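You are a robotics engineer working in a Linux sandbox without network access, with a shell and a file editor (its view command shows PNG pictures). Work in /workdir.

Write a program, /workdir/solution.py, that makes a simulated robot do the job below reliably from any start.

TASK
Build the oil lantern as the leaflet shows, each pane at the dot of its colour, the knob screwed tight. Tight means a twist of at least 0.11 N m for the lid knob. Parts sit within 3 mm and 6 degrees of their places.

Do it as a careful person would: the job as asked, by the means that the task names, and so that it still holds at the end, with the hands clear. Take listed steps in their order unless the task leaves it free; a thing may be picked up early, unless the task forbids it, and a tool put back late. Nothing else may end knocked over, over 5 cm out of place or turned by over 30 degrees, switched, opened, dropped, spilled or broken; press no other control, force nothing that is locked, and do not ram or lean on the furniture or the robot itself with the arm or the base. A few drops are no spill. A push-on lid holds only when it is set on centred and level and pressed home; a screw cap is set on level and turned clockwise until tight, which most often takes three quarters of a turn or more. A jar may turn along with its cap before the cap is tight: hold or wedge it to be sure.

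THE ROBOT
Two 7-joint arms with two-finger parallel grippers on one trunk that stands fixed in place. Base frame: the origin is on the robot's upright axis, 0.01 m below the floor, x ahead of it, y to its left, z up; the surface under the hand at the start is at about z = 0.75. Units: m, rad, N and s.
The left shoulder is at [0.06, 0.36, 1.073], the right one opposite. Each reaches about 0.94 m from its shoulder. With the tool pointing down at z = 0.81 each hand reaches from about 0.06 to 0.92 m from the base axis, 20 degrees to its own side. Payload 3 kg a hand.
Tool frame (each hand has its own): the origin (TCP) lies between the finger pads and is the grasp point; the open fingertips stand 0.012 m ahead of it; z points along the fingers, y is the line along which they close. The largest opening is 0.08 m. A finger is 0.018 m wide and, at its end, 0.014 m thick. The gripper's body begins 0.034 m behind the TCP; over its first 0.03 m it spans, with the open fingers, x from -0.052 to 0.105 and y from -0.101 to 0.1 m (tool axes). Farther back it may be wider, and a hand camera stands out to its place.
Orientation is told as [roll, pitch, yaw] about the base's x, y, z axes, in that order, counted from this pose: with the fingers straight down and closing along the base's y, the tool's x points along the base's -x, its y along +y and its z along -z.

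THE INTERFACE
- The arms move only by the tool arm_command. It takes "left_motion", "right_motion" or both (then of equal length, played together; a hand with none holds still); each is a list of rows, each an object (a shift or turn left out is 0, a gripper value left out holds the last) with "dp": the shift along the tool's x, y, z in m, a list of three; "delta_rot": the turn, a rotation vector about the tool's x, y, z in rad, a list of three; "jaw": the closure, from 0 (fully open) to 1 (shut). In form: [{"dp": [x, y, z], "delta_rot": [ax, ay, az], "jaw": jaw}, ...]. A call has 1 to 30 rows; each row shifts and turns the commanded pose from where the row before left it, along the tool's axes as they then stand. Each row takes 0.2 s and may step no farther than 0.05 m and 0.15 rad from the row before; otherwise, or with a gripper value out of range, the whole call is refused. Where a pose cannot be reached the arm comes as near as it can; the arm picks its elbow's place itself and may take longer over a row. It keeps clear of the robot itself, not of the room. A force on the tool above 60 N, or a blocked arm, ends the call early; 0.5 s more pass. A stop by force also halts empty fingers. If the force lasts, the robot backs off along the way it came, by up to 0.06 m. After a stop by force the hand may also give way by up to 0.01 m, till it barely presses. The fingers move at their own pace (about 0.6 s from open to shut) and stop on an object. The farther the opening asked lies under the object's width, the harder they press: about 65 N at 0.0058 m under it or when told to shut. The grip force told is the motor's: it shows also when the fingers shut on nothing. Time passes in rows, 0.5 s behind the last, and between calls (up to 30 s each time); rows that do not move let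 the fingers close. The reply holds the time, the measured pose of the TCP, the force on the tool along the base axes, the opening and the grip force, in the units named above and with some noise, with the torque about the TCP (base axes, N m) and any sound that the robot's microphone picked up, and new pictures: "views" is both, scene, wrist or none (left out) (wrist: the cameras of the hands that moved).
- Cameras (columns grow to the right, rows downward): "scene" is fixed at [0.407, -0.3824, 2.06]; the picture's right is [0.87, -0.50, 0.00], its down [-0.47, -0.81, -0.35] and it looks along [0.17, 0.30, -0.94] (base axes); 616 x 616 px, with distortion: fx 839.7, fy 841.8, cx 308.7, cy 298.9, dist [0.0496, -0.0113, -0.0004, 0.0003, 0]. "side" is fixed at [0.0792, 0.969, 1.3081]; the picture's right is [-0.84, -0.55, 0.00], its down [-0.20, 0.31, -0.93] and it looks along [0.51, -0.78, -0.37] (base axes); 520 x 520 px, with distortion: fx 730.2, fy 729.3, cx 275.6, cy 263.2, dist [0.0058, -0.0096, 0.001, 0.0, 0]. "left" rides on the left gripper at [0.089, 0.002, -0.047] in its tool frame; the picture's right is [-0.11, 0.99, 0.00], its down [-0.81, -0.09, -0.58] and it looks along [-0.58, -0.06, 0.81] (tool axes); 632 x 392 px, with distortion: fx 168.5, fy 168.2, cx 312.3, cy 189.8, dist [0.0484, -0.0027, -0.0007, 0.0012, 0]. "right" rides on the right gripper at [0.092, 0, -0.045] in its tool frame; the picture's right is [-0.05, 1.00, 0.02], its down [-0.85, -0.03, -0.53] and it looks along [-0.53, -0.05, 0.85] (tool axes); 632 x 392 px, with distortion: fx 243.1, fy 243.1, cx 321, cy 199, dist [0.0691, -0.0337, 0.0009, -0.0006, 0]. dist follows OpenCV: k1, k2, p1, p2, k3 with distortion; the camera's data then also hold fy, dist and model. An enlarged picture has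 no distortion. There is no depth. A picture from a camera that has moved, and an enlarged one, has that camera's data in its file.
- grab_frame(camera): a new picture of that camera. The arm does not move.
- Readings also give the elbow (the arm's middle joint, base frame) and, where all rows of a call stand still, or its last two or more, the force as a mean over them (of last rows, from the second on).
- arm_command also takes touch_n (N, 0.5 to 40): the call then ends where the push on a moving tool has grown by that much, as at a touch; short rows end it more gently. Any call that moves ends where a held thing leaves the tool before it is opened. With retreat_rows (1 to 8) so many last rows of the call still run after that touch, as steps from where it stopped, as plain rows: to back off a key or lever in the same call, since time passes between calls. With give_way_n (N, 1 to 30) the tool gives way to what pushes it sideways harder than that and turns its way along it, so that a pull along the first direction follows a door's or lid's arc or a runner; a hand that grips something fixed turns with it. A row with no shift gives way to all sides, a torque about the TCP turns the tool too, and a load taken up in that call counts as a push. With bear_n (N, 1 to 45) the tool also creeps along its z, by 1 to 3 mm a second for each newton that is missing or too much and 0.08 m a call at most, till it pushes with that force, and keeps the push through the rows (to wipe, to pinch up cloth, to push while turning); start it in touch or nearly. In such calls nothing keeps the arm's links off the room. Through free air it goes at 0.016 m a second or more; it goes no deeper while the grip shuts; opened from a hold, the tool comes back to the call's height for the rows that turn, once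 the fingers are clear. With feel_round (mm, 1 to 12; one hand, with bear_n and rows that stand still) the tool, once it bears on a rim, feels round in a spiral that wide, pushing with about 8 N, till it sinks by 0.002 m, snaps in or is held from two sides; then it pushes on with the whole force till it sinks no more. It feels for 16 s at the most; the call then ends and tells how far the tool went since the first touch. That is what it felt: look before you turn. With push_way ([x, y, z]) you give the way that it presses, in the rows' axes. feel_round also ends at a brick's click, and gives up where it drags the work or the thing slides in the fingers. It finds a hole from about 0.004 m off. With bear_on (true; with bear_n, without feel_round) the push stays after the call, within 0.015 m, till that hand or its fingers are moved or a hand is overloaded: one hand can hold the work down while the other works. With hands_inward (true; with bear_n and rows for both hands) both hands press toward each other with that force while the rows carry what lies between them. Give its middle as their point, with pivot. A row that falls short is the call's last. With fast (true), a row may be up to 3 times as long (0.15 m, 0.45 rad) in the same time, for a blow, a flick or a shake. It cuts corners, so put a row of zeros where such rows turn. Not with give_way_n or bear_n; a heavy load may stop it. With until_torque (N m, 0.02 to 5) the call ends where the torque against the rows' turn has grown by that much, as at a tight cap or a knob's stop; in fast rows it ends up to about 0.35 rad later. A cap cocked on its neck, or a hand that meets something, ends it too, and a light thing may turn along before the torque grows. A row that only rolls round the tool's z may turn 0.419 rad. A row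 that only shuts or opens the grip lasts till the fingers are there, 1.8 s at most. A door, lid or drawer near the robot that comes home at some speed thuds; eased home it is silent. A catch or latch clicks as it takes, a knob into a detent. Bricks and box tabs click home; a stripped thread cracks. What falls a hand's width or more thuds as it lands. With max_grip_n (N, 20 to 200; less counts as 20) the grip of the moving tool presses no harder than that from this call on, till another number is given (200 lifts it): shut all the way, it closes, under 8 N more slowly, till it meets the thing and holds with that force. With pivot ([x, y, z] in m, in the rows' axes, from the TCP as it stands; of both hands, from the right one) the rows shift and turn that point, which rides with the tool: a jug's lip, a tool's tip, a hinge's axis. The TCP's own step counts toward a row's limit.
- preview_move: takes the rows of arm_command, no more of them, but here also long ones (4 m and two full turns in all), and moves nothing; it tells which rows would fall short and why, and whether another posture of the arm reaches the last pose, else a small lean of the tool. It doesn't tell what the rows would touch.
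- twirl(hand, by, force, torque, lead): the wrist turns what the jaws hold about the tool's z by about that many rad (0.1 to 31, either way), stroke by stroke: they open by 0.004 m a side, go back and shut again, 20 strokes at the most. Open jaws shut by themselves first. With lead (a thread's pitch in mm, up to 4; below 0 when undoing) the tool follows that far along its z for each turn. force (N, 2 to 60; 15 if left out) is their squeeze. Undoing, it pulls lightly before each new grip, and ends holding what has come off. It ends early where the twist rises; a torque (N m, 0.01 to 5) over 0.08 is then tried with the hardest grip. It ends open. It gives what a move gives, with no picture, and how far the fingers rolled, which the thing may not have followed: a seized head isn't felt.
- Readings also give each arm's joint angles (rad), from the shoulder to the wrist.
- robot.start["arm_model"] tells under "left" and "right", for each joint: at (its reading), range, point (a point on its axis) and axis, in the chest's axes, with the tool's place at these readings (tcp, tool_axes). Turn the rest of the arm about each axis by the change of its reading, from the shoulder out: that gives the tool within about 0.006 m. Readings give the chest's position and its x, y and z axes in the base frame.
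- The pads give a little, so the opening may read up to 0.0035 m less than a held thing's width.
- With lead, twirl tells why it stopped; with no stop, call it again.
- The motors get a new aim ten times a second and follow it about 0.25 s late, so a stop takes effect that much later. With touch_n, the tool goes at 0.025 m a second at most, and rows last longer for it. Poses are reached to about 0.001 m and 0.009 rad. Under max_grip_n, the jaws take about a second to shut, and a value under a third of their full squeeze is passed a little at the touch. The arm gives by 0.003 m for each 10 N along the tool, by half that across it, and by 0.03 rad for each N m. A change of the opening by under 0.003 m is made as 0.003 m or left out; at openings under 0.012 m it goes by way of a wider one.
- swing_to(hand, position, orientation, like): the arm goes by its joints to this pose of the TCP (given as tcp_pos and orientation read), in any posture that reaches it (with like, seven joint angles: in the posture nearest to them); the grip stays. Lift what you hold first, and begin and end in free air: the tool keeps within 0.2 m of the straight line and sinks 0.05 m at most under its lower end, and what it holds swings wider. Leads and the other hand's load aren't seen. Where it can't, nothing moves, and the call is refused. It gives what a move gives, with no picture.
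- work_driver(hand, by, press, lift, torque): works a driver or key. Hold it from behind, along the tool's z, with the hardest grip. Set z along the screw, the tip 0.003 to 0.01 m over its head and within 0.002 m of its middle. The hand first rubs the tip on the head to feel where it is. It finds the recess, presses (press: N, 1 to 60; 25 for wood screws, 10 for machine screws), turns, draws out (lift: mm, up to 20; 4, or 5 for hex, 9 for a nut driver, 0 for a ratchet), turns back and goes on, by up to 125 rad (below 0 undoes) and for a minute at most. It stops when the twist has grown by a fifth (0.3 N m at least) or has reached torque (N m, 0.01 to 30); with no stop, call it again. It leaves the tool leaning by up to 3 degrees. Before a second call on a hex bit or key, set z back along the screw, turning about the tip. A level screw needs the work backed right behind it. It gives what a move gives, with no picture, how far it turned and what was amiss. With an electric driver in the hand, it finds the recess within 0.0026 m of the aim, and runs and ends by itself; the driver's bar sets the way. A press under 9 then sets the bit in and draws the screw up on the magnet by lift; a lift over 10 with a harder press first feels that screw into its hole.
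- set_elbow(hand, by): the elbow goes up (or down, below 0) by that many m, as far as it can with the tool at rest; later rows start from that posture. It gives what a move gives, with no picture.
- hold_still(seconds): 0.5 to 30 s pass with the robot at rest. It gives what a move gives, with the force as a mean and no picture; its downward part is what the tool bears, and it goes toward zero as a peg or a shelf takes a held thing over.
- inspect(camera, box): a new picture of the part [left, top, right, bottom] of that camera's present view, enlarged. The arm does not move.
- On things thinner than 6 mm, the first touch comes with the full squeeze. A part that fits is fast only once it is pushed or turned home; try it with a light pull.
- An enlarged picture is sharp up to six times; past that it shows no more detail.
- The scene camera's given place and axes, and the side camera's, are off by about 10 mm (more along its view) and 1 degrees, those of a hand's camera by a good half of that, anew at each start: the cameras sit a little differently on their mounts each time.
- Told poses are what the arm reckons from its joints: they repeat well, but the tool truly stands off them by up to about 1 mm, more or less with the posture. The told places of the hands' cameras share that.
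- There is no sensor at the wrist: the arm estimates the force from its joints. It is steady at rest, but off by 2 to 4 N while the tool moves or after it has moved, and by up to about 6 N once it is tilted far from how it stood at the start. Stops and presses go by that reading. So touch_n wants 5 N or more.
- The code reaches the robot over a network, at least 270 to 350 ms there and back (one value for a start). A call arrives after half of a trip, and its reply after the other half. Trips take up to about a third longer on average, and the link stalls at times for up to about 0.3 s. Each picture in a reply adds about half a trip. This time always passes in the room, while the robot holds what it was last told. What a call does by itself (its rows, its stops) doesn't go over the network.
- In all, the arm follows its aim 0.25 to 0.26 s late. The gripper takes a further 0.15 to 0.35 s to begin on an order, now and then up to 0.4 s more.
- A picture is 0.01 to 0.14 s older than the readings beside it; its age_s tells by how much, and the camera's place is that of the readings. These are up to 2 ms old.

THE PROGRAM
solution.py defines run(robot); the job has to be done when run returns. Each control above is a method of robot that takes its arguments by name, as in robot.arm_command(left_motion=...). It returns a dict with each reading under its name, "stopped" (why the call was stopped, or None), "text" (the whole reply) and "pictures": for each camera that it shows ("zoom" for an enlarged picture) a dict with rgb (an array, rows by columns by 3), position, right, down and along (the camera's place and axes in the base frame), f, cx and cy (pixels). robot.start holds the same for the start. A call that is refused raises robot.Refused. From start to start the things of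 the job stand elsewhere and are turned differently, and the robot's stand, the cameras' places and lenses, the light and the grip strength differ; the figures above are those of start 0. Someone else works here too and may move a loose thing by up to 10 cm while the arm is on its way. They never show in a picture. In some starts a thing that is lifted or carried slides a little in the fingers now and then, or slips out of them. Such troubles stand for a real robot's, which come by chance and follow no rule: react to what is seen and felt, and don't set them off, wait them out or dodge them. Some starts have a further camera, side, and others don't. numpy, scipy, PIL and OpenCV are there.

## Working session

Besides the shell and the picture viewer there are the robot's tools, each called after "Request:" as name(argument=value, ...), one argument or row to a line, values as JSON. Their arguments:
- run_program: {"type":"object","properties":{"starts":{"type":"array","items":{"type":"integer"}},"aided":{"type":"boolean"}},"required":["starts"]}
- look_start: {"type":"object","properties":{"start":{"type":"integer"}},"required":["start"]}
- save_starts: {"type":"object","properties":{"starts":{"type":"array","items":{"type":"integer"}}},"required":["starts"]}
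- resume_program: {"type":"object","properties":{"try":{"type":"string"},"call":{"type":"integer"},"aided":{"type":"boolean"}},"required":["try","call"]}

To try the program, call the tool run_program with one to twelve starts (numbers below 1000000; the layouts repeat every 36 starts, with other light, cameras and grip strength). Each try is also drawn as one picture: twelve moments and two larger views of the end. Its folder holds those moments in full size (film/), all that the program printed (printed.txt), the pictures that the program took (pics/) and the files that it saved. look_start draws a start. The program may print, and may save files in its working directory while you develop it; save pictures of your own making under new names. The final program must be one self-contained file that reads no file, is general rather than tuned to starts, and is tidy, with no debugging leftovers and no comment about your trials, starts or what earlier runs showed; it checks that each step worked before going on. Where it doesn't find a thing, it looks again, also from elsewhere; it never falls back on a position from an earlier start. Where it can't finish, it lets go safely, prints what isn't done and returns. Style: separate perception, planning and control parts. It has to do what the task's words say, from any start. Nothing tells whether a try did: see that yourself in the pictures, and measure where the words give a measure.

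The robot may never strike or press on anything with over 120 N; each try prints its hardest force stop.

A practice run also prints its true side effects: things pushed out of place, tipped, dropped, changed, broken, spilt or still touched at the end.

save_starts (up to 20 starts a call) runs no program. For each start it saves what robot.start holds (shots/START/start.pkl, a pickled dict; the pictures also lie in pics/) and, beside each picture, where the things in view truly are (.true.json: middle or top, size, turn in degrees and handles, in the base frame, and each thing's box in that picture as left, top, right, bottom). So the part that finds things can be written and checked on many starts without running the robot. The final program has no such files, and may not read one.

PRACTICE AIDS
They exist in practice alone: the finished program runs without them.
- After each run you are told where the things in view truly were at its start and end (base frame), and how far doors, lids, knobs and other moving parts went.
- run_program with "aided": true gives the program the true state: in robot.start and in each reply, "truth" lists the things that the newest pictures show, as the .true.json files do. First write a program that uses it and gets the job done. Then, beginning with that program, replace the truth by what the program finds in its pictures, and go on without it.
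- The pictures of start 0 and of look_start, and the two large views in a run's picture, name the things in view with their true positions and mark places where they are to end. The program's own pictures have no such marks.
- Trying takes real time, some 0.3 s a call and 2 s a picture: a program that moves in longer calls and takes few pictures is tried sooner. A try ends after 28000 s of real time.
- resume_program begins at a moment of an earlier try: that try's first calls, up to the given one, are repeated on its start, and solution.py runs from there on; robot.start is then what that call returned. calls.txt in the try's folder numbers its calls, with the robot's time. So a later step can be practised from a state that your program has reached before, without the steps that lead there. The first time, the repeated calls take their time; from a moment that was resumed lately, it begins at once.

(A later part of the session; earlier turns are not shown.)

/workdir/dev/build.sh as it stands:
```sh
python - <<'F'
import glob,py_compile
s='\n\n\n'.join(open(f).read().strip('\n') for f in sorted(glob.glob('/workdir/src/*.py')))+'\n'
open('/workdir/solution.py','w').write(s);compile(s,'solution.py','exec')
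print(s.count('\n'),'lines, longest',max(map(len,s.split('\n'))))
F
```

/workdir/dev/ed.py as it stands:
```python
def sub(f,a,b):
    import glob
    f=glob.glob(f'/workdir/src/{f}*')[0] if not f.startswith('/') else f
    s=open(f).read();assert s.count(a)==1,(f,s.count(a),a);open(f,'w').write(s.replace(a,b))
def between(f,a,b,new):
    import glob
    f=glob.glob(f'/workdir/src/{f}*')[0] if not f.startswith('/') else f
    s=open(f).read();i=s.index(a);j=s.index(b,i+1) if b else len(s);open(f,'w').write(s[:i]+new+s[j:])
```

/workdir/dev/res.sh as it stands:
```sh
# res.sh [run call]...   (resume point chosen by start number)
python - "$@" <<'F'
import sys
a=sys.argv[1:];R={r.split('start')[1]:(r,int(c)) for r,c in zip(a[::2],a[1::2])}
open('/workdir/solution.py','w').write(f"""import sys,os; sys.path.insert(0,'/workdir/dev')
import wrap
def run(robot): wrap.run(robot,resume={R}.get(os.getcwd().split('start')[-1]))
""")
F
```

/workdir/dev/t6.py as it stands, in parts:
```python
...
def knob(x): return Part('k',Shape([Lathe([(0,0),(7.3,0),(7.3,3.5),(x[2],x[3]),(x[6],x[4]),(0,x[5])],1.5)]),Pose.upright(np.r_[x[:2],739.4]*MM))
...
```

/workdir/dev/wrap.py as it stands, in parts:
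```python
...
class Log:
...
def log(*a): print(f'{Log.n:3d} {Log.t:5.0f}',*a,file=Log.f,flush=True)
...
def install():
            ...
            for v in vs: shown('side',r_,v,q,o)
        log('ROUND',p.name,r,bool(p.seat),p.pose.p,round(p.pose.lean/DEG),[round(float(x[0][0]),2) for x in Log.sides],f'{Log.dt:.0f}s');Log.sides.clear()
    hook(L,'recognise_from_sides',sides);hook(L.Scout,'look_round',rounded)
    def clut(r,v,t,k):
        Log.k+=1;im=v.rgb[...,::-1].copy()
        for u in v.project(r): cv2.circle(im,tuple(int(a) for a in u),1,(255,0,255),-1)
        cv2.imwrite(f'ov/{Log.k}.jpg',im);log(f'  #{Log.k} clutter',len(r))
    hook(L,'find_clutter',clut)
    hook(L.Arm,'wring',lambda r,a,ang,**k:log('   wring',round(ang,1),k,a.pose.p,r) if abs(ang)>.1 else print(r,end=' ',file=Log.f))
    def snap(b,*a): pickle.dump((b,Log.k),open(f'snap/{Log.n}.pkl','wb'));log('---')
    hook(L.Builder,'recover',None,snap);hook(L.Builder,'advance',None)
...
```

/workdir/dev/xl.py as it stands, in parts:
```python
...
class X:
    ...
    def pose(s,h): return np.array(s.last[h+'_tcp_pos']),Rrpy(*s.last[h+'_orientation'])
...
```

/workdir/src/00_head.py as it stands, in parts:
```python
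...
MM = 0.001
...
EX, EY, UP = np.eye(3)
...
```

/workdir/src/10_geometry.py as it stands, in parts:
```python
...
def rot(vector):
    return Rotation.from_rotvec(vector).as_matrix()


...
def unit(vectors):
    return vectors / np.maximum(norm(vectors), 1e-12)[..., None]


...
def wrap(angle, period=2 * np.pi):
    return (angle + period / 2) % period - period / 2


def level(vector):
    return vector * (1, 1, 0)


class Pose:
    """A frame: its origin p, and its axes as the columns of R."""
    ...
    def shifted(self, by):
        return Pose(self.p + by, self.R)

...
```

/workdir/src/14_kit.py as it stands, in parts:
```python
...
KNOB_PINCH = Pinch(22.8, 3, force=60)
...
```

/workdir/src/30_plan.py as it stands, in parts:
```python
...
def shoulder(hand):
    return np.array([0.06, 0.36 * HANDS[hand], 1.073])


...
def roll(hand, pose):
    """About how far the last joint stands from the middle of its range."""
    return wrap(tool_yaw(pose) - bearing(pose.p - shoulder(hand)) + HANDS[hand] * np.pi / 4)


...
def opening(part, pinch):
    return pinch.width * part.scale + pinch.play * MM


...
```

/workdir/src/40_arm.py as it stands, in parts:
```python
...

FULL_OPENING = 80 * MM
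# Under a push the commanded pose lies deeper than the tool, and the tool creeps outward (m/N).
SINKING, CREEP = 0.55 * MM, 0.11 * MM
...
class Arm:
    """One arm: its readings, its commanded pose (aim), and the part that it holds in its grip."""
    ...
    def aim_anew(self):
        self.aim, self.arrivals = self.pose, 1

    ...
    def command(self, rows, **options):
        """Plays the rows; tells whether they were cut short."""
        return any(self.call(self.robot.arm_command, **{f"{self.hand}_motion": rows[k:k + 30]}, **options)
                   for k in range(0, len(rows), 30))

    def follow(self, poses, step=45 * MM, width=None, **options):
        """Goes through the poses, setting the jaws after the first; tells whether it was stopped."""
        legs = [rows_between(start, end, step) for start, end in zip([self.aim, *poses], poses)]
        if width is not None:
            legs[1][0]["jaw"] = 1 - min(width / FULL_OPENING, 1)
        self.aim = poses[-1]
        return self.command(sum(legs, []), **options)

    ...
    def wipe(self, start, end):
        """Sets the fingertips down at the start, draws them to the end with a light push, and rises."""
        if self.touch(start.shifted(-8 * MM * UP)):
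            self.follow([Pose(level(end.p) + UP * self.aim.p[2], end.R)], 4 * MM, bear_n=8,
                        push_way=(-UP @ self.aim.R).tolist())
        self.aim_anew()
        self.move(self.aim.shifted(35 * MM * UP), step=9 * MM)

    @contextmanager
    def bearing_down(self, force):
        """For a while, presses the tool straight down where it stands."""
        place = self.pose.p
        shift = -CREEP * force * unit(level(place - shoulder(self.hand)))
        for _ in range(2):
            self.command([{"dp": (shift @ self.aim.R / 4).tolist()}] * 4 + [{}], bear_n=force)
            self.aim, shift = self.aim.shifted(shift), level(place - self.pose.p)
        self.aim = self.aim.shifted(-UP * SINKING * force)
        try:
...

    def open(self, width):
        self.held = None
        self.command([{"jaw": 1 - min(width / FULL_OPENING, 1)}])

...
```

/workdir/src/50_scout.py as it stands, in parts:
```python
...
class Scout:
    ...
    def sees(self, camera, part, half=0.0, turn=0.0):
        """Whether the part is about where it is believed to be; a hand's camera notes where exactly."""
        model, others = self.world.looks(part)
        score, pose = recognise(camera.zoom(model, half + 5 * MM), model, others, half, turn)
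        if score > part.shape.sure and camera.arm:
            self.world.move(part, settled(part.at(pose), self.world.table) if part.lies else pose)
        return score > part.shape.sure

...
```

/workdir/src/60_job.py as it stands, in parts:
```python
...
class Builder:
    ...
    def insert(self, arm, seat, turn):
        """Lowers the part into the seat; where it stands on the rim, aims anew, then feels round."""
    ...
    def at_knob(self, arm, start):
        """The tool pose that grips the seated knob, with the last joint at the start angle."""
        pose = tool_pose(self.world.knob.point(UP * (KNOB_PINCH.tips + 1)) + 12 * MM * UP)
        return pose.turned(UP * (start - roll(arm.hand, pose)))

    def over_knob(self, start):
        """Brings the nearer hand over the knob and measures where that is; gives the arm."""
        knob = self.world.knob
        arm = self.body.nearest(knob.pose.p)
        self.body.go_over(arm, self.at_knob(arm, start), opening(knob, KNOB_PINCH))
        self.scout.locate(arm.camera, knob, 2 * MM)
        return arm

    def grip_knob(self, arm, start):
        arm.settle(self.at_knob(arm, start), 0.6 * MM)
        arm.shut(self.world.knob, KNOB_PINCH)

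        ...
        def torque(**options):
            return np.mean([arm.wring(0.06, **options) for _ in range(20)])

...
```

```bash
cd /workdir/dev; cat ed.py; python - <<'F'
from ed import *
between('40','    @contextmanager\n    def bearing_down','    def open(self, width):','''    def press(self, place, force):
        """Bears down with the force, and keeps the tool over the place."""
        shift = level(place - self.aim.p) - CREEP * force * unit(level(place - shoulder(self.hand)))
        for _ in range(2):
            self.aim = self.aim.shifted(shift)
            self.command([{"dp": (shift @ self.aim.R / 4).tolist()}] * 4 + [{}], bear_n=force)
            shift = level(place - self.pose.p)
        self.aim = Pose(level(self.aim.p) + UP * (self.pose.p[2] - SINKING * force), self.aim.R)

    @contextmanager
    def bearing_down(self, force):
        """For a while, presses the tool straight down where it stands; then eases the push off."""
        place = self.pose.p
        self.press(place, force)
        try:
            yield
        finally:
            self.press(place, LIGHT_PUSH)
            self.follow([Pose(level(place) + UP * self.pose.p[2], self.aim.R)], step=4 * MM)

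    def wring(self, angle, push=0, step=0.4):
        """Rolls the tool clockwise, keeping up a push; tells the torque that is read against the roll."""
        count, place = int(abs(angle) / step) + 1, self.pose.p
        rows = [{"delta_rot": [0, 0, angle / count]}] * count
        self.aim = self.aim @ Pose(R=rot(UP * angle))
        if not push:
            self.command(rows)
        elif self.command(rows, bear_n=push):
            self.press(place, push)
        return self.torque[2]

''')
sub('40','FULL_OPENING = 80 * MM','FULL_OPENING, LIGHT_PUSH = 80 * MM, 5')
F
sed -n '/def press/,/def let_go/p' ../src/40_arm.py
cat > rel.py <<'F'
import wrap, lib as L
from lib import *
from wrap import log, Log
def install():
    f=L.Arm.note
    def note(a,reply,astray):
        f(a,reply,astray); a.force=np.array(reply[a.hand+'_ft_force'])
        print('      .',Log.n,((a.pose.p-Log.ref)/MM).round(1),a.force,a.torque[2],file=Log.f,flush=True)
    L.Arm.note=note
def job(b):
    half=2.3;arm=b.over_knob(half);Log.ref=b.at_knob(arm,half).p;install();w=b.world
    for p,step in ((37,.2),(37,.1),(45,.1),(37,.4),(30,.1),(30,.4)):
        log('==',p,step);b.grip_knob(arm,half)
        with arm.bearing_down(p):
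            log('turn');arm.wring(half,p,step)
            log('release')
        log('open');arm.open(opening(w.knob,KNOB_PINCH))
        arm.wring(roll(arm.hand,arm.aim)-half);arm.aim_anew()
        b.scout.sees(arm.camera,w.lid,4*MM,np.pi);b.scout.sees(arm.camera,w.knob,2*MM)
F
sed -i "s/lambda r,a,ang,\*\*k:log('   wring',round(ang,1),k,/lambda r,a,ang,*x,**k:log('   wring',round(ang,1),x,/" wrap.py; grep -n "'wring'" wrap.py | cut -c1-120; python -c "import rel"
cat > ../solution.py <<'F'
import sys; sys.path.insert(0,'/workdir/dev')
import wrap, rel
def run(robot): wrap.run(robot,resume=('058_start508',625),job=rel.job)
F
```

```text
def sub(f,a,b):
    import glob
    f=glob.glob(f'/workdir/src/{f}*')[0] if not f.startswith('/') else f
    s=open(f).read();assert s.count(a)==1,(f,s.count(a),a);open(f,'w').write(s.replace(a,b))
def between(f,a,b,new):
    import glob
    f=glob.glob(f'/workdir/src/{f}*')[0] if not f.startswith('/') else f
    s=open(f).read();i=s.index(a);j=s.index(b,i+1) if b else len(s);open(f,'w').write(s[:i]+new+s[j:])
    def press(self, place, force):
        """Bears down with the force, and keeps the tool over the place."""
        shift = level(place - self.aim.p) - CREEP * force * unit(level(place - shoulder(self.hand)))
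        for _ in range(2):
            self.aim = self.aim.shifted(shift)
            self.command([{"dp": (shift @ self.aim.R / 4).tolist()}] * 4 + [{}], bear_n=force)
            shift = level(place - self.pose.p)
        self.aim = Pose(level(self.aim.p) + UP * (self.pose.p[2] - SINKING * force), self.aim.R)

    @contextmanager
    def bearing_down(self, force):
        """For a while, presses the tool straight down where it stands; then eases the push off."""
        place = self.pose.p
        self.press(place, force)
        try:
            yield
        finally:
            self.press(place, LIGHT_PUSH)
            self.follow([Pose(level(place) + UP * self.pose.p[2], self.aim.R)], step=4 * MM)

    def wring(self, angle, push=0, step=0.4):
        """Rolls the tool clockwise, keeping up a push; tells the torque that is read against the roll."""
        count, place = int(abs(angle) / step) + 1, self.pose.p
        rows = [{"delta_rot": [0, 0, angle / count]}] * count
        self.aim = self.aim @ Pose(R=rot(UP * angle))
        if not push:
            self.command(rows)
        elif self.command(rows, bear_n=push):
            self.press(place, push)
        return self.torque[2]

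    def open(self, width):
        self.held = None
        self.command([{"jaw": 1 - min(width / FULL_OPENING, 1)}])

    def let_go(self, width, shift=0.0):
77:    hook(L.Arm,'wring',lambda r,a,ang,*x,**k:log('   wring',round(ang,1),x,a.pose.p,r) if abs(ang)>.1 else print(r,en
```

Request:
resume_program(
  try="058_start508",
  call=625,
  aided=true,
)

```text
start 508: the program ran to its end; ended at 1353 s after 84 calls; force stops 0; side effects: the hand isn't clear of ol knob; picture: runs/062_start508/film.png
truly, at the start (base frame, m): grooved post middle [0.64, 0.15, 0.798], turned -158.0 degrees; grooved post middle [0.63, 0.102, 0.798], turned -31.0 degrees; grooved post middle [0.686, 0.141, 0.798], turned 62.0 degrees; grooved post middle [0.676, 0.093, 0.798], turned 169.0 degrees; grooved post middle [0.732, 0.132, 0.798], turned -171.0 degrees; grooved post middle [0.722, 0.084, 0.798], turned 84.0 degrees; red pane middle [0.623, -0.267, 0.783], turned -127.0 degrees; orange pane middle [0.569, -0.227, 0.783], turned -127.0 degrees; yellow pane middle [0.516, -0.187, 0.783], turned 53.0 degrees; green pane middle [0.542, -0.207, 0.783], turned -127.0 degrees; blue pane middle [0.596, -0.247, 0.783], turned -127.0 degrees; purple pane middle [0.65, -0.287, 0.783], turned 53.0 degrees; drip dish middle [0.801, 0.047, 0.746], turned -101.0 degrees; candle cup middle [0.685, 0.204, 0.75], turned 24.0 degrees; votive candle middle [0.8, -0.356, 0.755], turned 47.0 degrees; lantern crown middle [0.497, -0.344, 0.744], turned -115.0 degrees
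truly, at the end (base frame, m): grooved post middle [0.694, -0.109, 0.795], turned -35.0 degrees; grooved post middle [0.698, -0.052, 0.795], turned 26.0 degrees; grooved post middle [0.594, -0.102, 0.795], turned -34.0 degrees; grooved post middle [0.651, -0.019, 0.795], turned -154.0 degrees; grooved post middle [0.599, -0.044, 0.795], turned 146.0 degrees; grooved post middle [0.642, -0.134, 0.795], turned 26.0 degrees; red pane middle [0.625, -0.031, 0.794], turned -155.0 degrees; yellow pane middle [0.618, -0.118, 0.794], turned 145.0 degrees; green pane middle [0.668, -0.121, 0.794], turned -154.0 degrees; blue pane middle [0.697, -0.08, 0.794], turned -94.0 degrees; lantern crown middle [0.646, -0.076, 0.84], turned -94.0 degrees; oil bowl middle [0.647, -0.075, 0.845], turned 59.0 degrees; pierced lid middle [0.648, -0.075, 0.866], turned -108.0 degrees; lid knob middle [0.648, -0.075, 0.885], turned 116.0 degrees; lantern base middle [0.646, -0.077, 0.747], turned -154.0 degrees; pane rack middle [0.582, -0.237, 0.751], turned -127.0 degrees
```

```bash
cd /workdir; cp dev/solution_057.py solution.py; grep -v "wring\|#\|settle\|shut" runs/062*/log.txt | cut -c1-250
```

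```text
627  1218    elbow [-0.093, 0.2599, 1.3428]
632  1227 == 37 0.2
      . 633 [-0.5  0.8 -0.3] [-0.9 -2.  -2.4] -0.05
      . 634 [-0.6  1.   0.2] [ 0.4 -1.5 -2. ] -0.03
      . 635 [-0.6  1.   0.1] [ 0.4 -1.5 -2.1] -0.03
      . 636 [-0.5  0.5  0.1] [-0.1 -0.5 -2.8] -0.11
      . 637 [-0.2  0.4 -2.1] [-2.8 -3.2 33.9] -0.04
      . 638 [-0.2  0.6 -2.2] [-1.9 -4.  37. ] -0.05
638  1237 turn
      . 639 [-0.3  0.5 -5. ] [ 1.3 -3.4 31.2] 0.09
639  1241 release
      . 640 [-0.2  0.6 -4.6] [-0.2 -2.   6.2] 0.09
      . 641 [-0.5  0.7 -4.6] [ 0.6 -2.1  4.5] 0.1
      . 642 [-0.9  1.2 -4.1] [-1.2 -2.7  2.5] 0.05
642  1246 open
      . 643 [-1.1  1.1 -4.1] [-0.5 -1.8 -1.9] 0.05
      . 644 [-0.6  0.8 -5.8] [-0.6 -0.6 -1.3] -0.06
646  1249 == 37 0.1
      . 647 [-1.   0.9 -0.3] [ 0.5 -1.5 -1. ] -0.16
      . 648 [-1.   0.8 -0.4] [ 0.5 -1.5 -1.1] -0.16
      . 649 [-0.9  0.8 -0.4] [ 0.5 -1.5 -1.1] -0.16
      . 650 [-0.2  0.3 -0.3] [ 0.8 -1.6 -1.5] -0.13
      . 651 [-0.1  0.8 -2.4] [-2.  -4.  34.8] -0.03
      . 652 [-0.1  0.8 -2.5] [-1.3 -2.6 36.2] -0.03
652  1259 turn
      . 653 [-0.4  0.3 -2.9] [-1.8 -3.3 37.3] -0.02
653  1264 release
      . 654 [-0.6  0.1 -2.5] [-1.7 -0.9  5.5] -0.1
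      . 655 [-0.2  0.4 -2.5] [-2.6 -1.9  5.3] -0.08
      . 656 [-0.4  0.5 -2.4] [-1.2 -0.7  0.1] -0.05
656  1269 open
      . 657 [-0.7  0.4 -3.7] [-0.8 -0.4 -1.4] 0.03
      . 658 [ 0.2  0.1 -3.1] [-0.2 -1.  -1.6] -0.07
660  1272 == 45 0.1
      . 661 [-0.8  0.6 -1.1] [ 0.5 -0.3 -2.1] -0.11
      . 662 [-0.4  1.5 -1.1] [ 1.  -1.  -1.9] -0.05
      . 663 [-0.3  1.4 -1. ] [ 0.8 -1.1 -1.7] -0.02
      . 664 [-0.3  1.7 -2.5] [-4.6 -3.5 41.4] 0.09
      . 665 [-0.1  1.7 -2.6] [-4.5 -2.6 45.1] 0.01
665  1280 turn
      . 666 [ 0.5  1.4 -3.3] [-5.3 -2.5 45.8] -0.09
666  1286 release
      . 667 [ 0.   1.1 -3. ] [ 1.  -0.4  5.5] -0.08
      . 668 [ 0.1  1.3 -3. ] [ 0.3 -1.7  4. ] -0.08
      . 669 [ 0.2  0.9 -2.9] [-0.1 -1.4  1.5] -0.06
669  1291 open
      . 670 [-0.2  0.8 -4. ] [ 0.  -0.8 -0.4] -0.01
      . 671 [ 0.2  1.2 -3.6] [-1.  -1.6 -0.3] -0.13
673  1294 == 37 0.4
      . 674 [-0.3  0.1 -2. ] [-1.1 -1.6  0.1] -0.19
      . 675 [-0.2  0.1 -2. ] [-0.3 -1.2 -0.6] -0.16
      . 676 [ 0.   0.5 -2.7] [-2.4 -3.7 36. ] -0.07
      . 677 [ 0.1  0.5 -2.8] [-2.4 -3.5 37.9] -0.08
677  1302 turn
      . 678 [-0.1  0.6 -5.8] [-3.3  0.4 33.9] 0.05
678  1304 release
      . 679 [-0.2  0.2 -5.3] [-1.   0.4  6. ] 0.09
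      . 680 [-0.3  0.2 -5.3] [-0.3  0.7  4.5] 0.09
      . 681 [ 0.   0.2 -4.7] [-1.3 -0.4  1.9] 0.08
681  1309 open
      . 682 [ 0.   0.1 -4.7] [-0.9 -0.2 -2. ] 0.1
      . 683 [-0.8 -0.3 -6.6] [-0.9 -1.1 -1.9] -0.04
685  1312 == 30 0.1
      . 686 [ 0.   0.5 -1.2] [-1.2 -1.2 -2.2] -0.08
      . 687 [ 0.   0.5 -1.1] [-1.  -1.4 -2. ] -0.09
      . 688 [ 0.3  0.6 -2.9] [-2.4 -2.5 29.2] -0.01
      . 689 [ 0.3  0.7 -3. ] [-0.8 -3.1 29.1] 0.0
689  1320 turn
      . 690 [-0.1  0.4 -3.6] [-3.8 -4.  29.2] -0.14
690  1325 release
      . 691 [-0.3  0.6 -3.4] [-2.3 -2.5  5.8] -0.12
      . 692 [-0.2  0.7 -3.4] [-1.4 -1.3  5.3] -0.15
      . 693 [-0.3  0.9 -3.3] [-0.9 -1.9  0.9] -0.12
693  1330 open
      . 694 [-0.2  1.  -4.6] [-1.7 -1.1 -1.4] -0.11
      . 695 [-0.4  0.9 -4.1] [-0.7 -1.6 -1.7] -0.12
697  1333 == 30 0.4
      . 698 [ 0.4  0.7 -1.1] [-1.8 -1.7 -1.8] -0.21
      . 699 [ 0.   0.9 -1.5] [-1.9 -1.8 -1.8] -0.22
      . 700 [ 0.2  0.8 -3.2] [-4.3 -3.8 29.3] -0.09
      . 701 [ 0.3  0.9 -3.2] [-4.2 -3.9 29.3] -0.1
701  1341 turn
      . 702 [ 0.3  1.3 -3.9] [-0.2 -3.3 27.9] 0.0
702  1343 release
      . 703 [ 0.1  1.3 -3.7] [ 0.8 -1.6  4.5] -0.02
      . 704 [ 0.2  1.3 -3.7] [ 0.3 -1.9  4.6] 0.0
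      . 705 [ 0.2  1.6 -3.6] [-1.2 -1.3  0.5] -0.02
705  1348 open
      . 706 [-0.1  0.8 -4.9] [-0.7 -1.  -2.5] -0.07
      . 707 [-0.2  1.6 -5.5] [-0.4  0.  -1.8] -0.12
709  1351 END
709  1351 real 554 cpu 4
```

```bash
cd /workdir/dev; python - <<'F'
from ed import *
between('60','        def torque(**options):','            arm.open(opening(world.knob, KNOB_PINCH))\n            if testing:','''        def torque(push=0):
            return np.mean([arm.wring(0.06, push) for _ in range(20)])

        world, half = self.world, self.STROKE / 2
        arm = self.over_knob(half)
        for push in self.RUNNING + self.TESTING:
            testing = push in self.TESTING
            self.grip_knob(arm, half)
            with arm.bearing_down(push):
                if testing:
                    # Under a hard push, a quick turn lets the pads slide down the knob.
                    arm.wring(half, push, step=0.1)
                    loaded = torque(push)
                else:
                    arm.wring(self.STROKE, push)
''')
F
sed -n '/def tighten/,/def true_up/p' ../src/60_job.py
cat > tw.py <<'F'
import glob,re,sys,numpy as np
for f in sorted(sum((glob.glob(f'/workdir/runs/{a}*/log.txt') for a in sys.argv[1:]),[])):
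    v=[]
    for l in open(f):
        m=re.match(r'((?:-?\d\.\d+ )+)',l)
        if m: v+=map(float,m.group(1).split())
    v=np.array(v[:len(v)//40*40]).reshape(-1,2,20).mean(2)
    print(f.split('/')[3][:3]+f.split('/')[3][9:].rjust(4),(v[:,0]-v[:,1]).round(2),end=' | ')
F
python tw.py 05
```

```text
    def tighten(self):
        """Screws the knob down till the twist is enough. Pressing keeps the lid from turning along."""
        def torque(push=0):
            return np.mean([arm.wring(0.06, push) for _ in range(20)])

        world, half = self.world, self.STROKE / 2
        arm = self.over_knob(half)
        for push in self.RUNNING + self.TESTING:
            testing = push in self.TESTING
            self.grip_knob(arm, half)
            with arm.bearing_down(push):
                if testing:
                    # Under a hard push, a quick turn lets the pads slide down the knob.
                    arm.wring(half, push, step=0.1)
                    loaded = torque(push)
                else:
                    arm.wring(self.STROKE, push)
            arm.open(opening(world.knob, KNOB_PINCH))
            if testing:
                arm.wring(roll(arm.hand, arm.aim))
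                self.twist = loaded - torque()
            arm.wring(roll(arm.hand, arm.aim) - half)
            arm.aim_anew()
            if self.tight:
                return
            self.scout.sees(arm.camera, world.lid, 4 * MM, np.pi)
            self.scout.sees(arm.camera, world.knob, 2 * MM)
        raise Trouble("the knob does not get tight")

    def true_up(self):
052 146 [0.38] | 052 149 [0.15 0.26] | 052 150 [0.28] | 052 152 [0.18] | 052 157 [0.15 0.19] | 052 159 [0.15 0.23] | 052 164 [0.24] | 052 165 [0.14 0.22] | 052 166 [0.24] | 052 167 [] | 052 168 [0.16 0.19] | 052 169 [0.26] | 053 167 [] | 053 181 [] | 053 188 [] | 053 195 [] | 053 201 [] | 053 203 [] | 056  20 [0.18] | 056  26 [] | 056  62 [0.22] | 056  63 [0.16 0.2 ] | 056  64 [0.18] | 056  66 [0.21] | 056  67 [0.19] | 056  68 [0.09 0.18] | 056  70 [0.19] | 056  71 [0.16 0.26] | 058  32 [0.25] | 058 508 [0.17 0.28] | 058 767 [0.14 0.11 0.24] | 
```

```bash
cd /workdir; bash dev/res.sh 058_start767 740; grep -n "^740" runs/058_start767/log.txt | cut -c1-100
```

```text
625:740  1519   #302 see knob 0.83 d[-0.1  0.2  0. ] r[-0.  -0.1 -0. ]  0.0s
626:740  1519 PLACED knob [-0.1  0.2  0. ] lid
627:740  1519 ---
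```

Request:
resume_program(
  try="058_start767",
  call=740,
  aided=true,
)

```text
start 767: the program ran to its end; ended at 1778 s after 159 calls; force stops 0; side effects: none; picture: runs/063_start767/film.png
truly, at the start (base frame, m): grooved post middle [0.708, 0.334, 0.803], turned 99.0 degrees; grooved post middle [0.71, 0.284, 0.803], turned -94.0 degrees; grooved post middle [0.757, 0.335, 0.803], turned -55.0 degrees; grooved post middle [0.758, 0.285, 0.803], turned -149.0 degrees; grooved post middle [0.805, 0.336, 0.803], turned -120.0 degrees; grooved post middle [0.806, 0.286, 0.803], turned -37.0 degrees; red pane middle [0.621, -0.037, 0.787], turned -122.0 degrees; orange pane middle [0.591, -0.018, 0.787], turned 58.0 degrees; yellow pane middle [0.68, -0.074, 0.787], turned 58.0 degrees; green pane middle [0.709, -0.093, 0.787], turned 57.0 degrees; blue pane middle [0.65, -0.056, 0.787], turned 58.0 degrees; purple pane middle [0.738, -0.112, 0.787], turned 58.0 degrees; drip dish middle [0.799, -0.322, 0.749], turned 68.0 degrees; candle cup middle [0.478, 0.116, 0.753], turned -7.0 degrees; votive candle middle [0.487, -0.007, 0.758], turned -98.0 degrees; lantern crown middle [0.526, -0.19, 0.746], turned -11.0 degrees
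truly, at the end (base frame, m): grooved post middle [0.774, -0.004, 0.799], turned 52.0 degrees; grooved post middle [0.728, 0.108, 0.799], turned -128.0 degrees; grooved post middle [0.714, 0.005, 0.799], turned -128.0 degrees; grooved post middle [0.692, 0.06, 0.799], turned 172.0 degrees; grooved post middle [0.811, 0.044, 0.799], turned -7.0 degrees; grooved post middle [0.788, 0.099, 0.799], turned -68.0 degrees; red pane middle [0.709, 0.084, 0.798], turned -128.0 degrees; orange pane middle [0.703, 0.033, 0.798], turned 112.0 degrees; yellow pane middle [0.744, 0.001, 0.798], turned -8.0 degrees; green pane middle [0.792, 0.019, 0.798], turned 52.0 degrees; blue pane middle [0.799, 0.072, 0.798], turned -67.0 degrees; purple pane middle [0.758, 0.103, 0.798], turned -8.0 degrees; drip dish middle [0.752, 0.052, 0.76], turned 97.0 degrees; candle cup middle [0.751, 0.053, 0.768], turned -15.0 degrees; votive candle middle [0.751, 0.052, 0.777], turned -151.0 degrees; lantern crown middle [0.751, 0.052, 0.846], turned 52.0 degrees
```

```bash
cd /workdir; cp dev/solution_057.py solution.py; python dev/tw.py 063; echo; cat runs/063*/printed.txt | head -c 200; grep -v "settle\|shut" runs/063*/log.txt | cut -c1-200 | tail -50
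```

```text
063 767 [0.18] | 
                                                                                                                                                                                                        740     0 ---
742  1527   #303 see base 0.77 d[0.4 0.1 0. ] r[-0.  -0.   0.3]  0.1s
743  1527   #304 see lid 0.90 d[-0.2  0.4 -0.2] r[-0.1  0.1 -0.2]  0.2s
744  1527   #305 see knob 0.93 d[ 0.2 -0.1 -0.1] r[ 0.1 -0.1 -0. ]  0.1s
749  1540    wring 4.6 (15,) [0.75  0.053 0.899] -0.23
754  1550    wring -4.6 () [0.751 0.053 0.898] -0.37
755  1550   #306 see lid 0.89 d[ 0.4 -0.2 -0. ] r[ 0.  -0.1 -0.6]  0.2s
756  1550   #307 see knob 0.91 d[-0.4 -0.6 -0.2] r[-0.1  0.  -0. ]  0.2s
763  1564    wring 4.6 (15,) [0.751 0.052 0.9  ] -0.25
768  1573    wring -4.6 () [0.75  0.052 0.898] -0.3
769  1573   #308 see lid 0.90 d[-0.9  0.3  0.1] r[ 0.1 -0.1 -0.7]  0.2s
770  1573   #309 see knob 0.90 d[ 0.1 -0.  -0.5] r[-0.  0. -0.]  0.2s
775  1585    wring 4.6 (15,) [0.75  0.053 0.898] -0.23
780  1595    wring -4.6 () [0.75  0.053 0.897] -0.27
781  1595   #310 see lid 0.91 d[0.3 0.4 0. ] r[ 0.  -0.1  0.1]  0.2s
782  1595   #311 see knob 0.89 d[ 0.  -0.1 -0.5] r[-0.1  0.  -0. ]  0.2s
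788  1608    wring 4.6 (15,) [0.75  0.053 0.898] -0.37
793  1617    wring -4.6 () [0.75  0.053 0.897] -0.25
794  1617   #312 see lid 0.90 d[-0.6 -0.6  0.1] r[ 0.1 -0.  -0.3]  0.2s
795  1617   #313 see knob 0.89 d[ 0.1 -0.  -0.6] r[-0.1  0.   0. ]  0.1s
800  1629    wring 4.6 (15,) [0.75  0.052 0.897] -0.33
805  1639    wring -4.6 () [0.75  0.052 0.897] -0.31
806  1639   #314 see lid 0.90 d[ 0.3 -0.1 -0.1] r[-0.   0.1 11.7]  0.2s
807  1639   #315 see knob 0.90 d[-0.2  0.3 -0.3] r[-0.  0. -0.]  0.2s
812  1650    wring 4.6 (15,) [0.749 0.053 0.897] -0.22
817  1660    wring -4.6 () [0.75  0.052 0.896] -0.31
818  1660   #316 see lid 0.91 d[-0.  -1.  -0.1] r[ 0.1 -0.   5.6]  0.2s
819  1660   #317 see knob 0.91 d[ 0.1 -0.3 -0.3] r[ 0. -0.  0.]  0.1s
825  1673    wring 4.6 (15,) [0.75  0.051 0.897] -0.26
830  1682    wring -4.6 () [0.75  0.052 0.896] -0.25
831  1682   #318 see lid 0.90 d[ 0.9 -0.2 -0.1] r[-0.   0.1  8.9]  0.2s
832  1682   #319 see knob 0.91 d[-0.1  0.3  0.1] r[-0. -0.  0.]  0.2s
837  1696    wring 2.3 (30,) [0.751 0.051 0.895] -0.11
-0.04 -0.15 -0.23 -0.11 -0.08 -0.1 -0.1 -0.2 -0.08 -0.18 -0.27 -0.09 -0.06 -0.01 -0.15 -0.2 -0.21 -0.17 -0.15 -0.13 862  1725    wring -1.2 () [0.751 0.051 0.895] -0.3
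-0.33 -0.43 -0.13 -0.27 -0.36 -0.31 -0.43 -0.32 -0.22 -0.34 -0.27 -0.37 -0.34 -0.3 -0.36 -0.34 -0.38 -0.29 -0.28 -0.25 883  1750    wring -3.5 () [0.751 0.052 0.895] -0.25
883  1750 ---
885  1756   #320 see base 0.85 d[-0.3 -0.2  0. ] r[ 0.   0.  -0.3]  0.1s
886  1756   #321 see lid 0.90 d[-0.6 -1.6  0.1] r[ -0.1  -0.1 -13.3]  0.2s
887  1756   #322 see knob 0.94 d[0.1 0.6 0. ] r[-0.1 -0.   0. ]  0.1s
892  1765 ---
894  1767   #323 see base 0.84 d[-0.  -0.1  0. ] r[ 0.  0. -0.]  0.1s
895  1767   #324 see lid 0.89 d[0.2 2.2 0.1] r[0.1 0.  0.1]  0.2s
896  1767   #325 see knob 0.89 d[-0.1  0.2  0.1] r[0. 0. 0.]  0.1s
898  1777    elbow [-0.1219, 0.2931, 1.3361]
899  1778    elbow [-0.1219, 0.2931, 1.3361]
899  1778 END
899  1778 real 1015 cpu 7
```

```bash
cd /workdir; rm -rf runs/05[68]*/ov runs/05[68]*/snap runs/06*/ov runs/06*/snap; bash dev/build.sh; cp solution.py dev/solution_064.py; diff dev/solution_057.py solution.py; python -m pyflakes solution.py 2>&1 | head; grep -n "#" solution.py | grep -v -- "-----" | cut -c1-150
```

```text
2297 lines, longest 108
1515c1515
< FULL_OPENING = 80 * MM
---
> FULL_OPENING, LIGHT_PUSH = 80 * MM, 5
1643a1644,1652
>     def press(self, place, force):
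>         """Bears down with the force, and keeps the tool over the place."""
>         shift = level(place - self.aim.p) - CREEP * force * unit(level(place - shoulder(self.hand)))
>         for _ in range(2):
>             self.aim = self.aim.shifted(shift)
>             self.command([{"dp": (shift @ self.aim.R / 4).tolist()}] * 4 + [{}], bear_n=force)
>             shift = level(place - self.pose.p)
>         self.aim = Pose(level(self.aim.p) + UP * (self.pose.p[2] - SINKING * force), self.aim.R)
> 
1646c1655
<         """For a while, presses the tool straight down where it stands."""
---
>         """For a while, presses the tool straight down where it stands; then eases the push off."""
1648,1652c1657
<         shift = -CREEP * force * unit(level(place - shoulder(self.hand)))
<         for _ in range(2):
<             self.command([{"dp": (shift @ self.aim.R / 4).tolist()}] * 4 + [{}], bear_n=force)
<             self.aim, shift = self.aim.shifted(shift), level(place - self.pose.p)
<         self.aim = self.aim.shifted(-UP * SINKING * force)
---
>         self.press(place, force)
1655a1661
>             self.press(place, LIGHT_PUSH)
1658,1660c1664,1667
<     def wring(self, angle, **options):
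<         """Rolls the tool clockwise; tells the torque that is read against that."""
<         count = int(abs(angle) / 0.4) + 1
---
>     def wring(self, angle, push=0, step=0.4):
>         """Rolls the tool clockwise, keeping up a push; tells the torque that is read against the roll."""
>         count, place = int(abs(angle) / step) + 1, self.pose.p
>         rows = [{"delta_rot": [0, 0, angle / count]}] * count
1662c1669,1672
<         self.command([{"delta_rot": [0, 0, angle / count]}] * count, **options)
---
>         if not push:
>             self.command(rows)
>         elif self.command(rows, bear_n=push):
>             self.press(place, push)
2227,2228c2237,2238
<         def torque(**options):
<             return np.mean([arm.wring(0.06, **options) for _ in range(20)])
---
>         def torque(push=0):
>             return np.mean([arm.wring(0.06, push) for _ in range(20)])
2232,2233c2242,2243
<         for press in self.RUNNING + self.TESTING:
<             testing = press in self.TESTING
---
>         for push in self.RUNNING + self.TESTING:
>             testing = push in self.TESTING
2235,2237c2245,2251
<             with arm.bearing_down(press):
<                 arm.wring(half if testing else self.STROKE, bear_n=press)
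<                 loaded = testing and torque(bear_n=press)
---
>             with arm.bearing_down(push):
>                 if testing:
>                     # Under a hard push, a quick turn lets the pads slide down the knob.
>                     arm.wring(half, push, step=0.1)
>                     loaded = torque(push)
>                 else:
>                     arm.wring(self.STROKE, push)
python3.13: No module named pyflakes
45:# Geometry
404:# The kit in mm. Its true size differs from this by a common factor, which is measured.
463:# Models for parts that are astray: a post of unknown roll, a pane with its star, the candle with its wick.
474:# What a rack holds: the shape, where and how it sits, and its outline as seen from afar.
485:# The plain ways in which a loose part rests, and others in which it may lean on something.
497:# Ways to grip a part: the width between the pads, the height of the fingertips, the play of the open
498:# jaws and the shift from the axis (mm); the hand's yaws (degrees); the force; a cost;
499:# and whether the fingers are on the very edges that go into a seat.
519:# The same for parts that have fallen over; here the heights are those of the pads' middle.
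533:# Perception
689:        # Each edge is carried along its line of sight onto the nearest of a few level planes.
937:        # With its plain end up a round part shows little but its outline, which fits either end.
985:        # A pane that is held by its faces lies flat and midway between the pads.
1129:# Planning
1134:# The low and high corners of the table's middle part, where things may be set down.
1136:# The left hand without its fingers, as the low and high corners of boxes in the tool frame (mm).
1140:# A finger's half width, thickness and stretch along the tool (mm), from its tip back.
1232:            # The middle of the pads' ends lies on the part's axis, their lowest corner at the tips.
1512:# Control
1516:# Under a push the commanded pose lies deeper than the tool, and the tool creeps outward (m/N).
1741:# Scouting
1745:# Ways for a hand to look at a point: the camera's distance, and the turn and pitch of the hand.
2002:# Job
2009:    # The knob: a stroke's angle, the twist that counts as tight, and the push of each stroke.
2012:    # Tries at a seat: the aim's shift along the tool's x and y (mm), and the push to feel round with.
2015:    # The knob's thread may catch at a mere touch; drawing back would then lift the lid.
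2175:            # Round parts go toward the lantern's axis, so that their play does not add up.
2247:                    # Under a hard push, a quick turn lets the pads slide down the knob.
```

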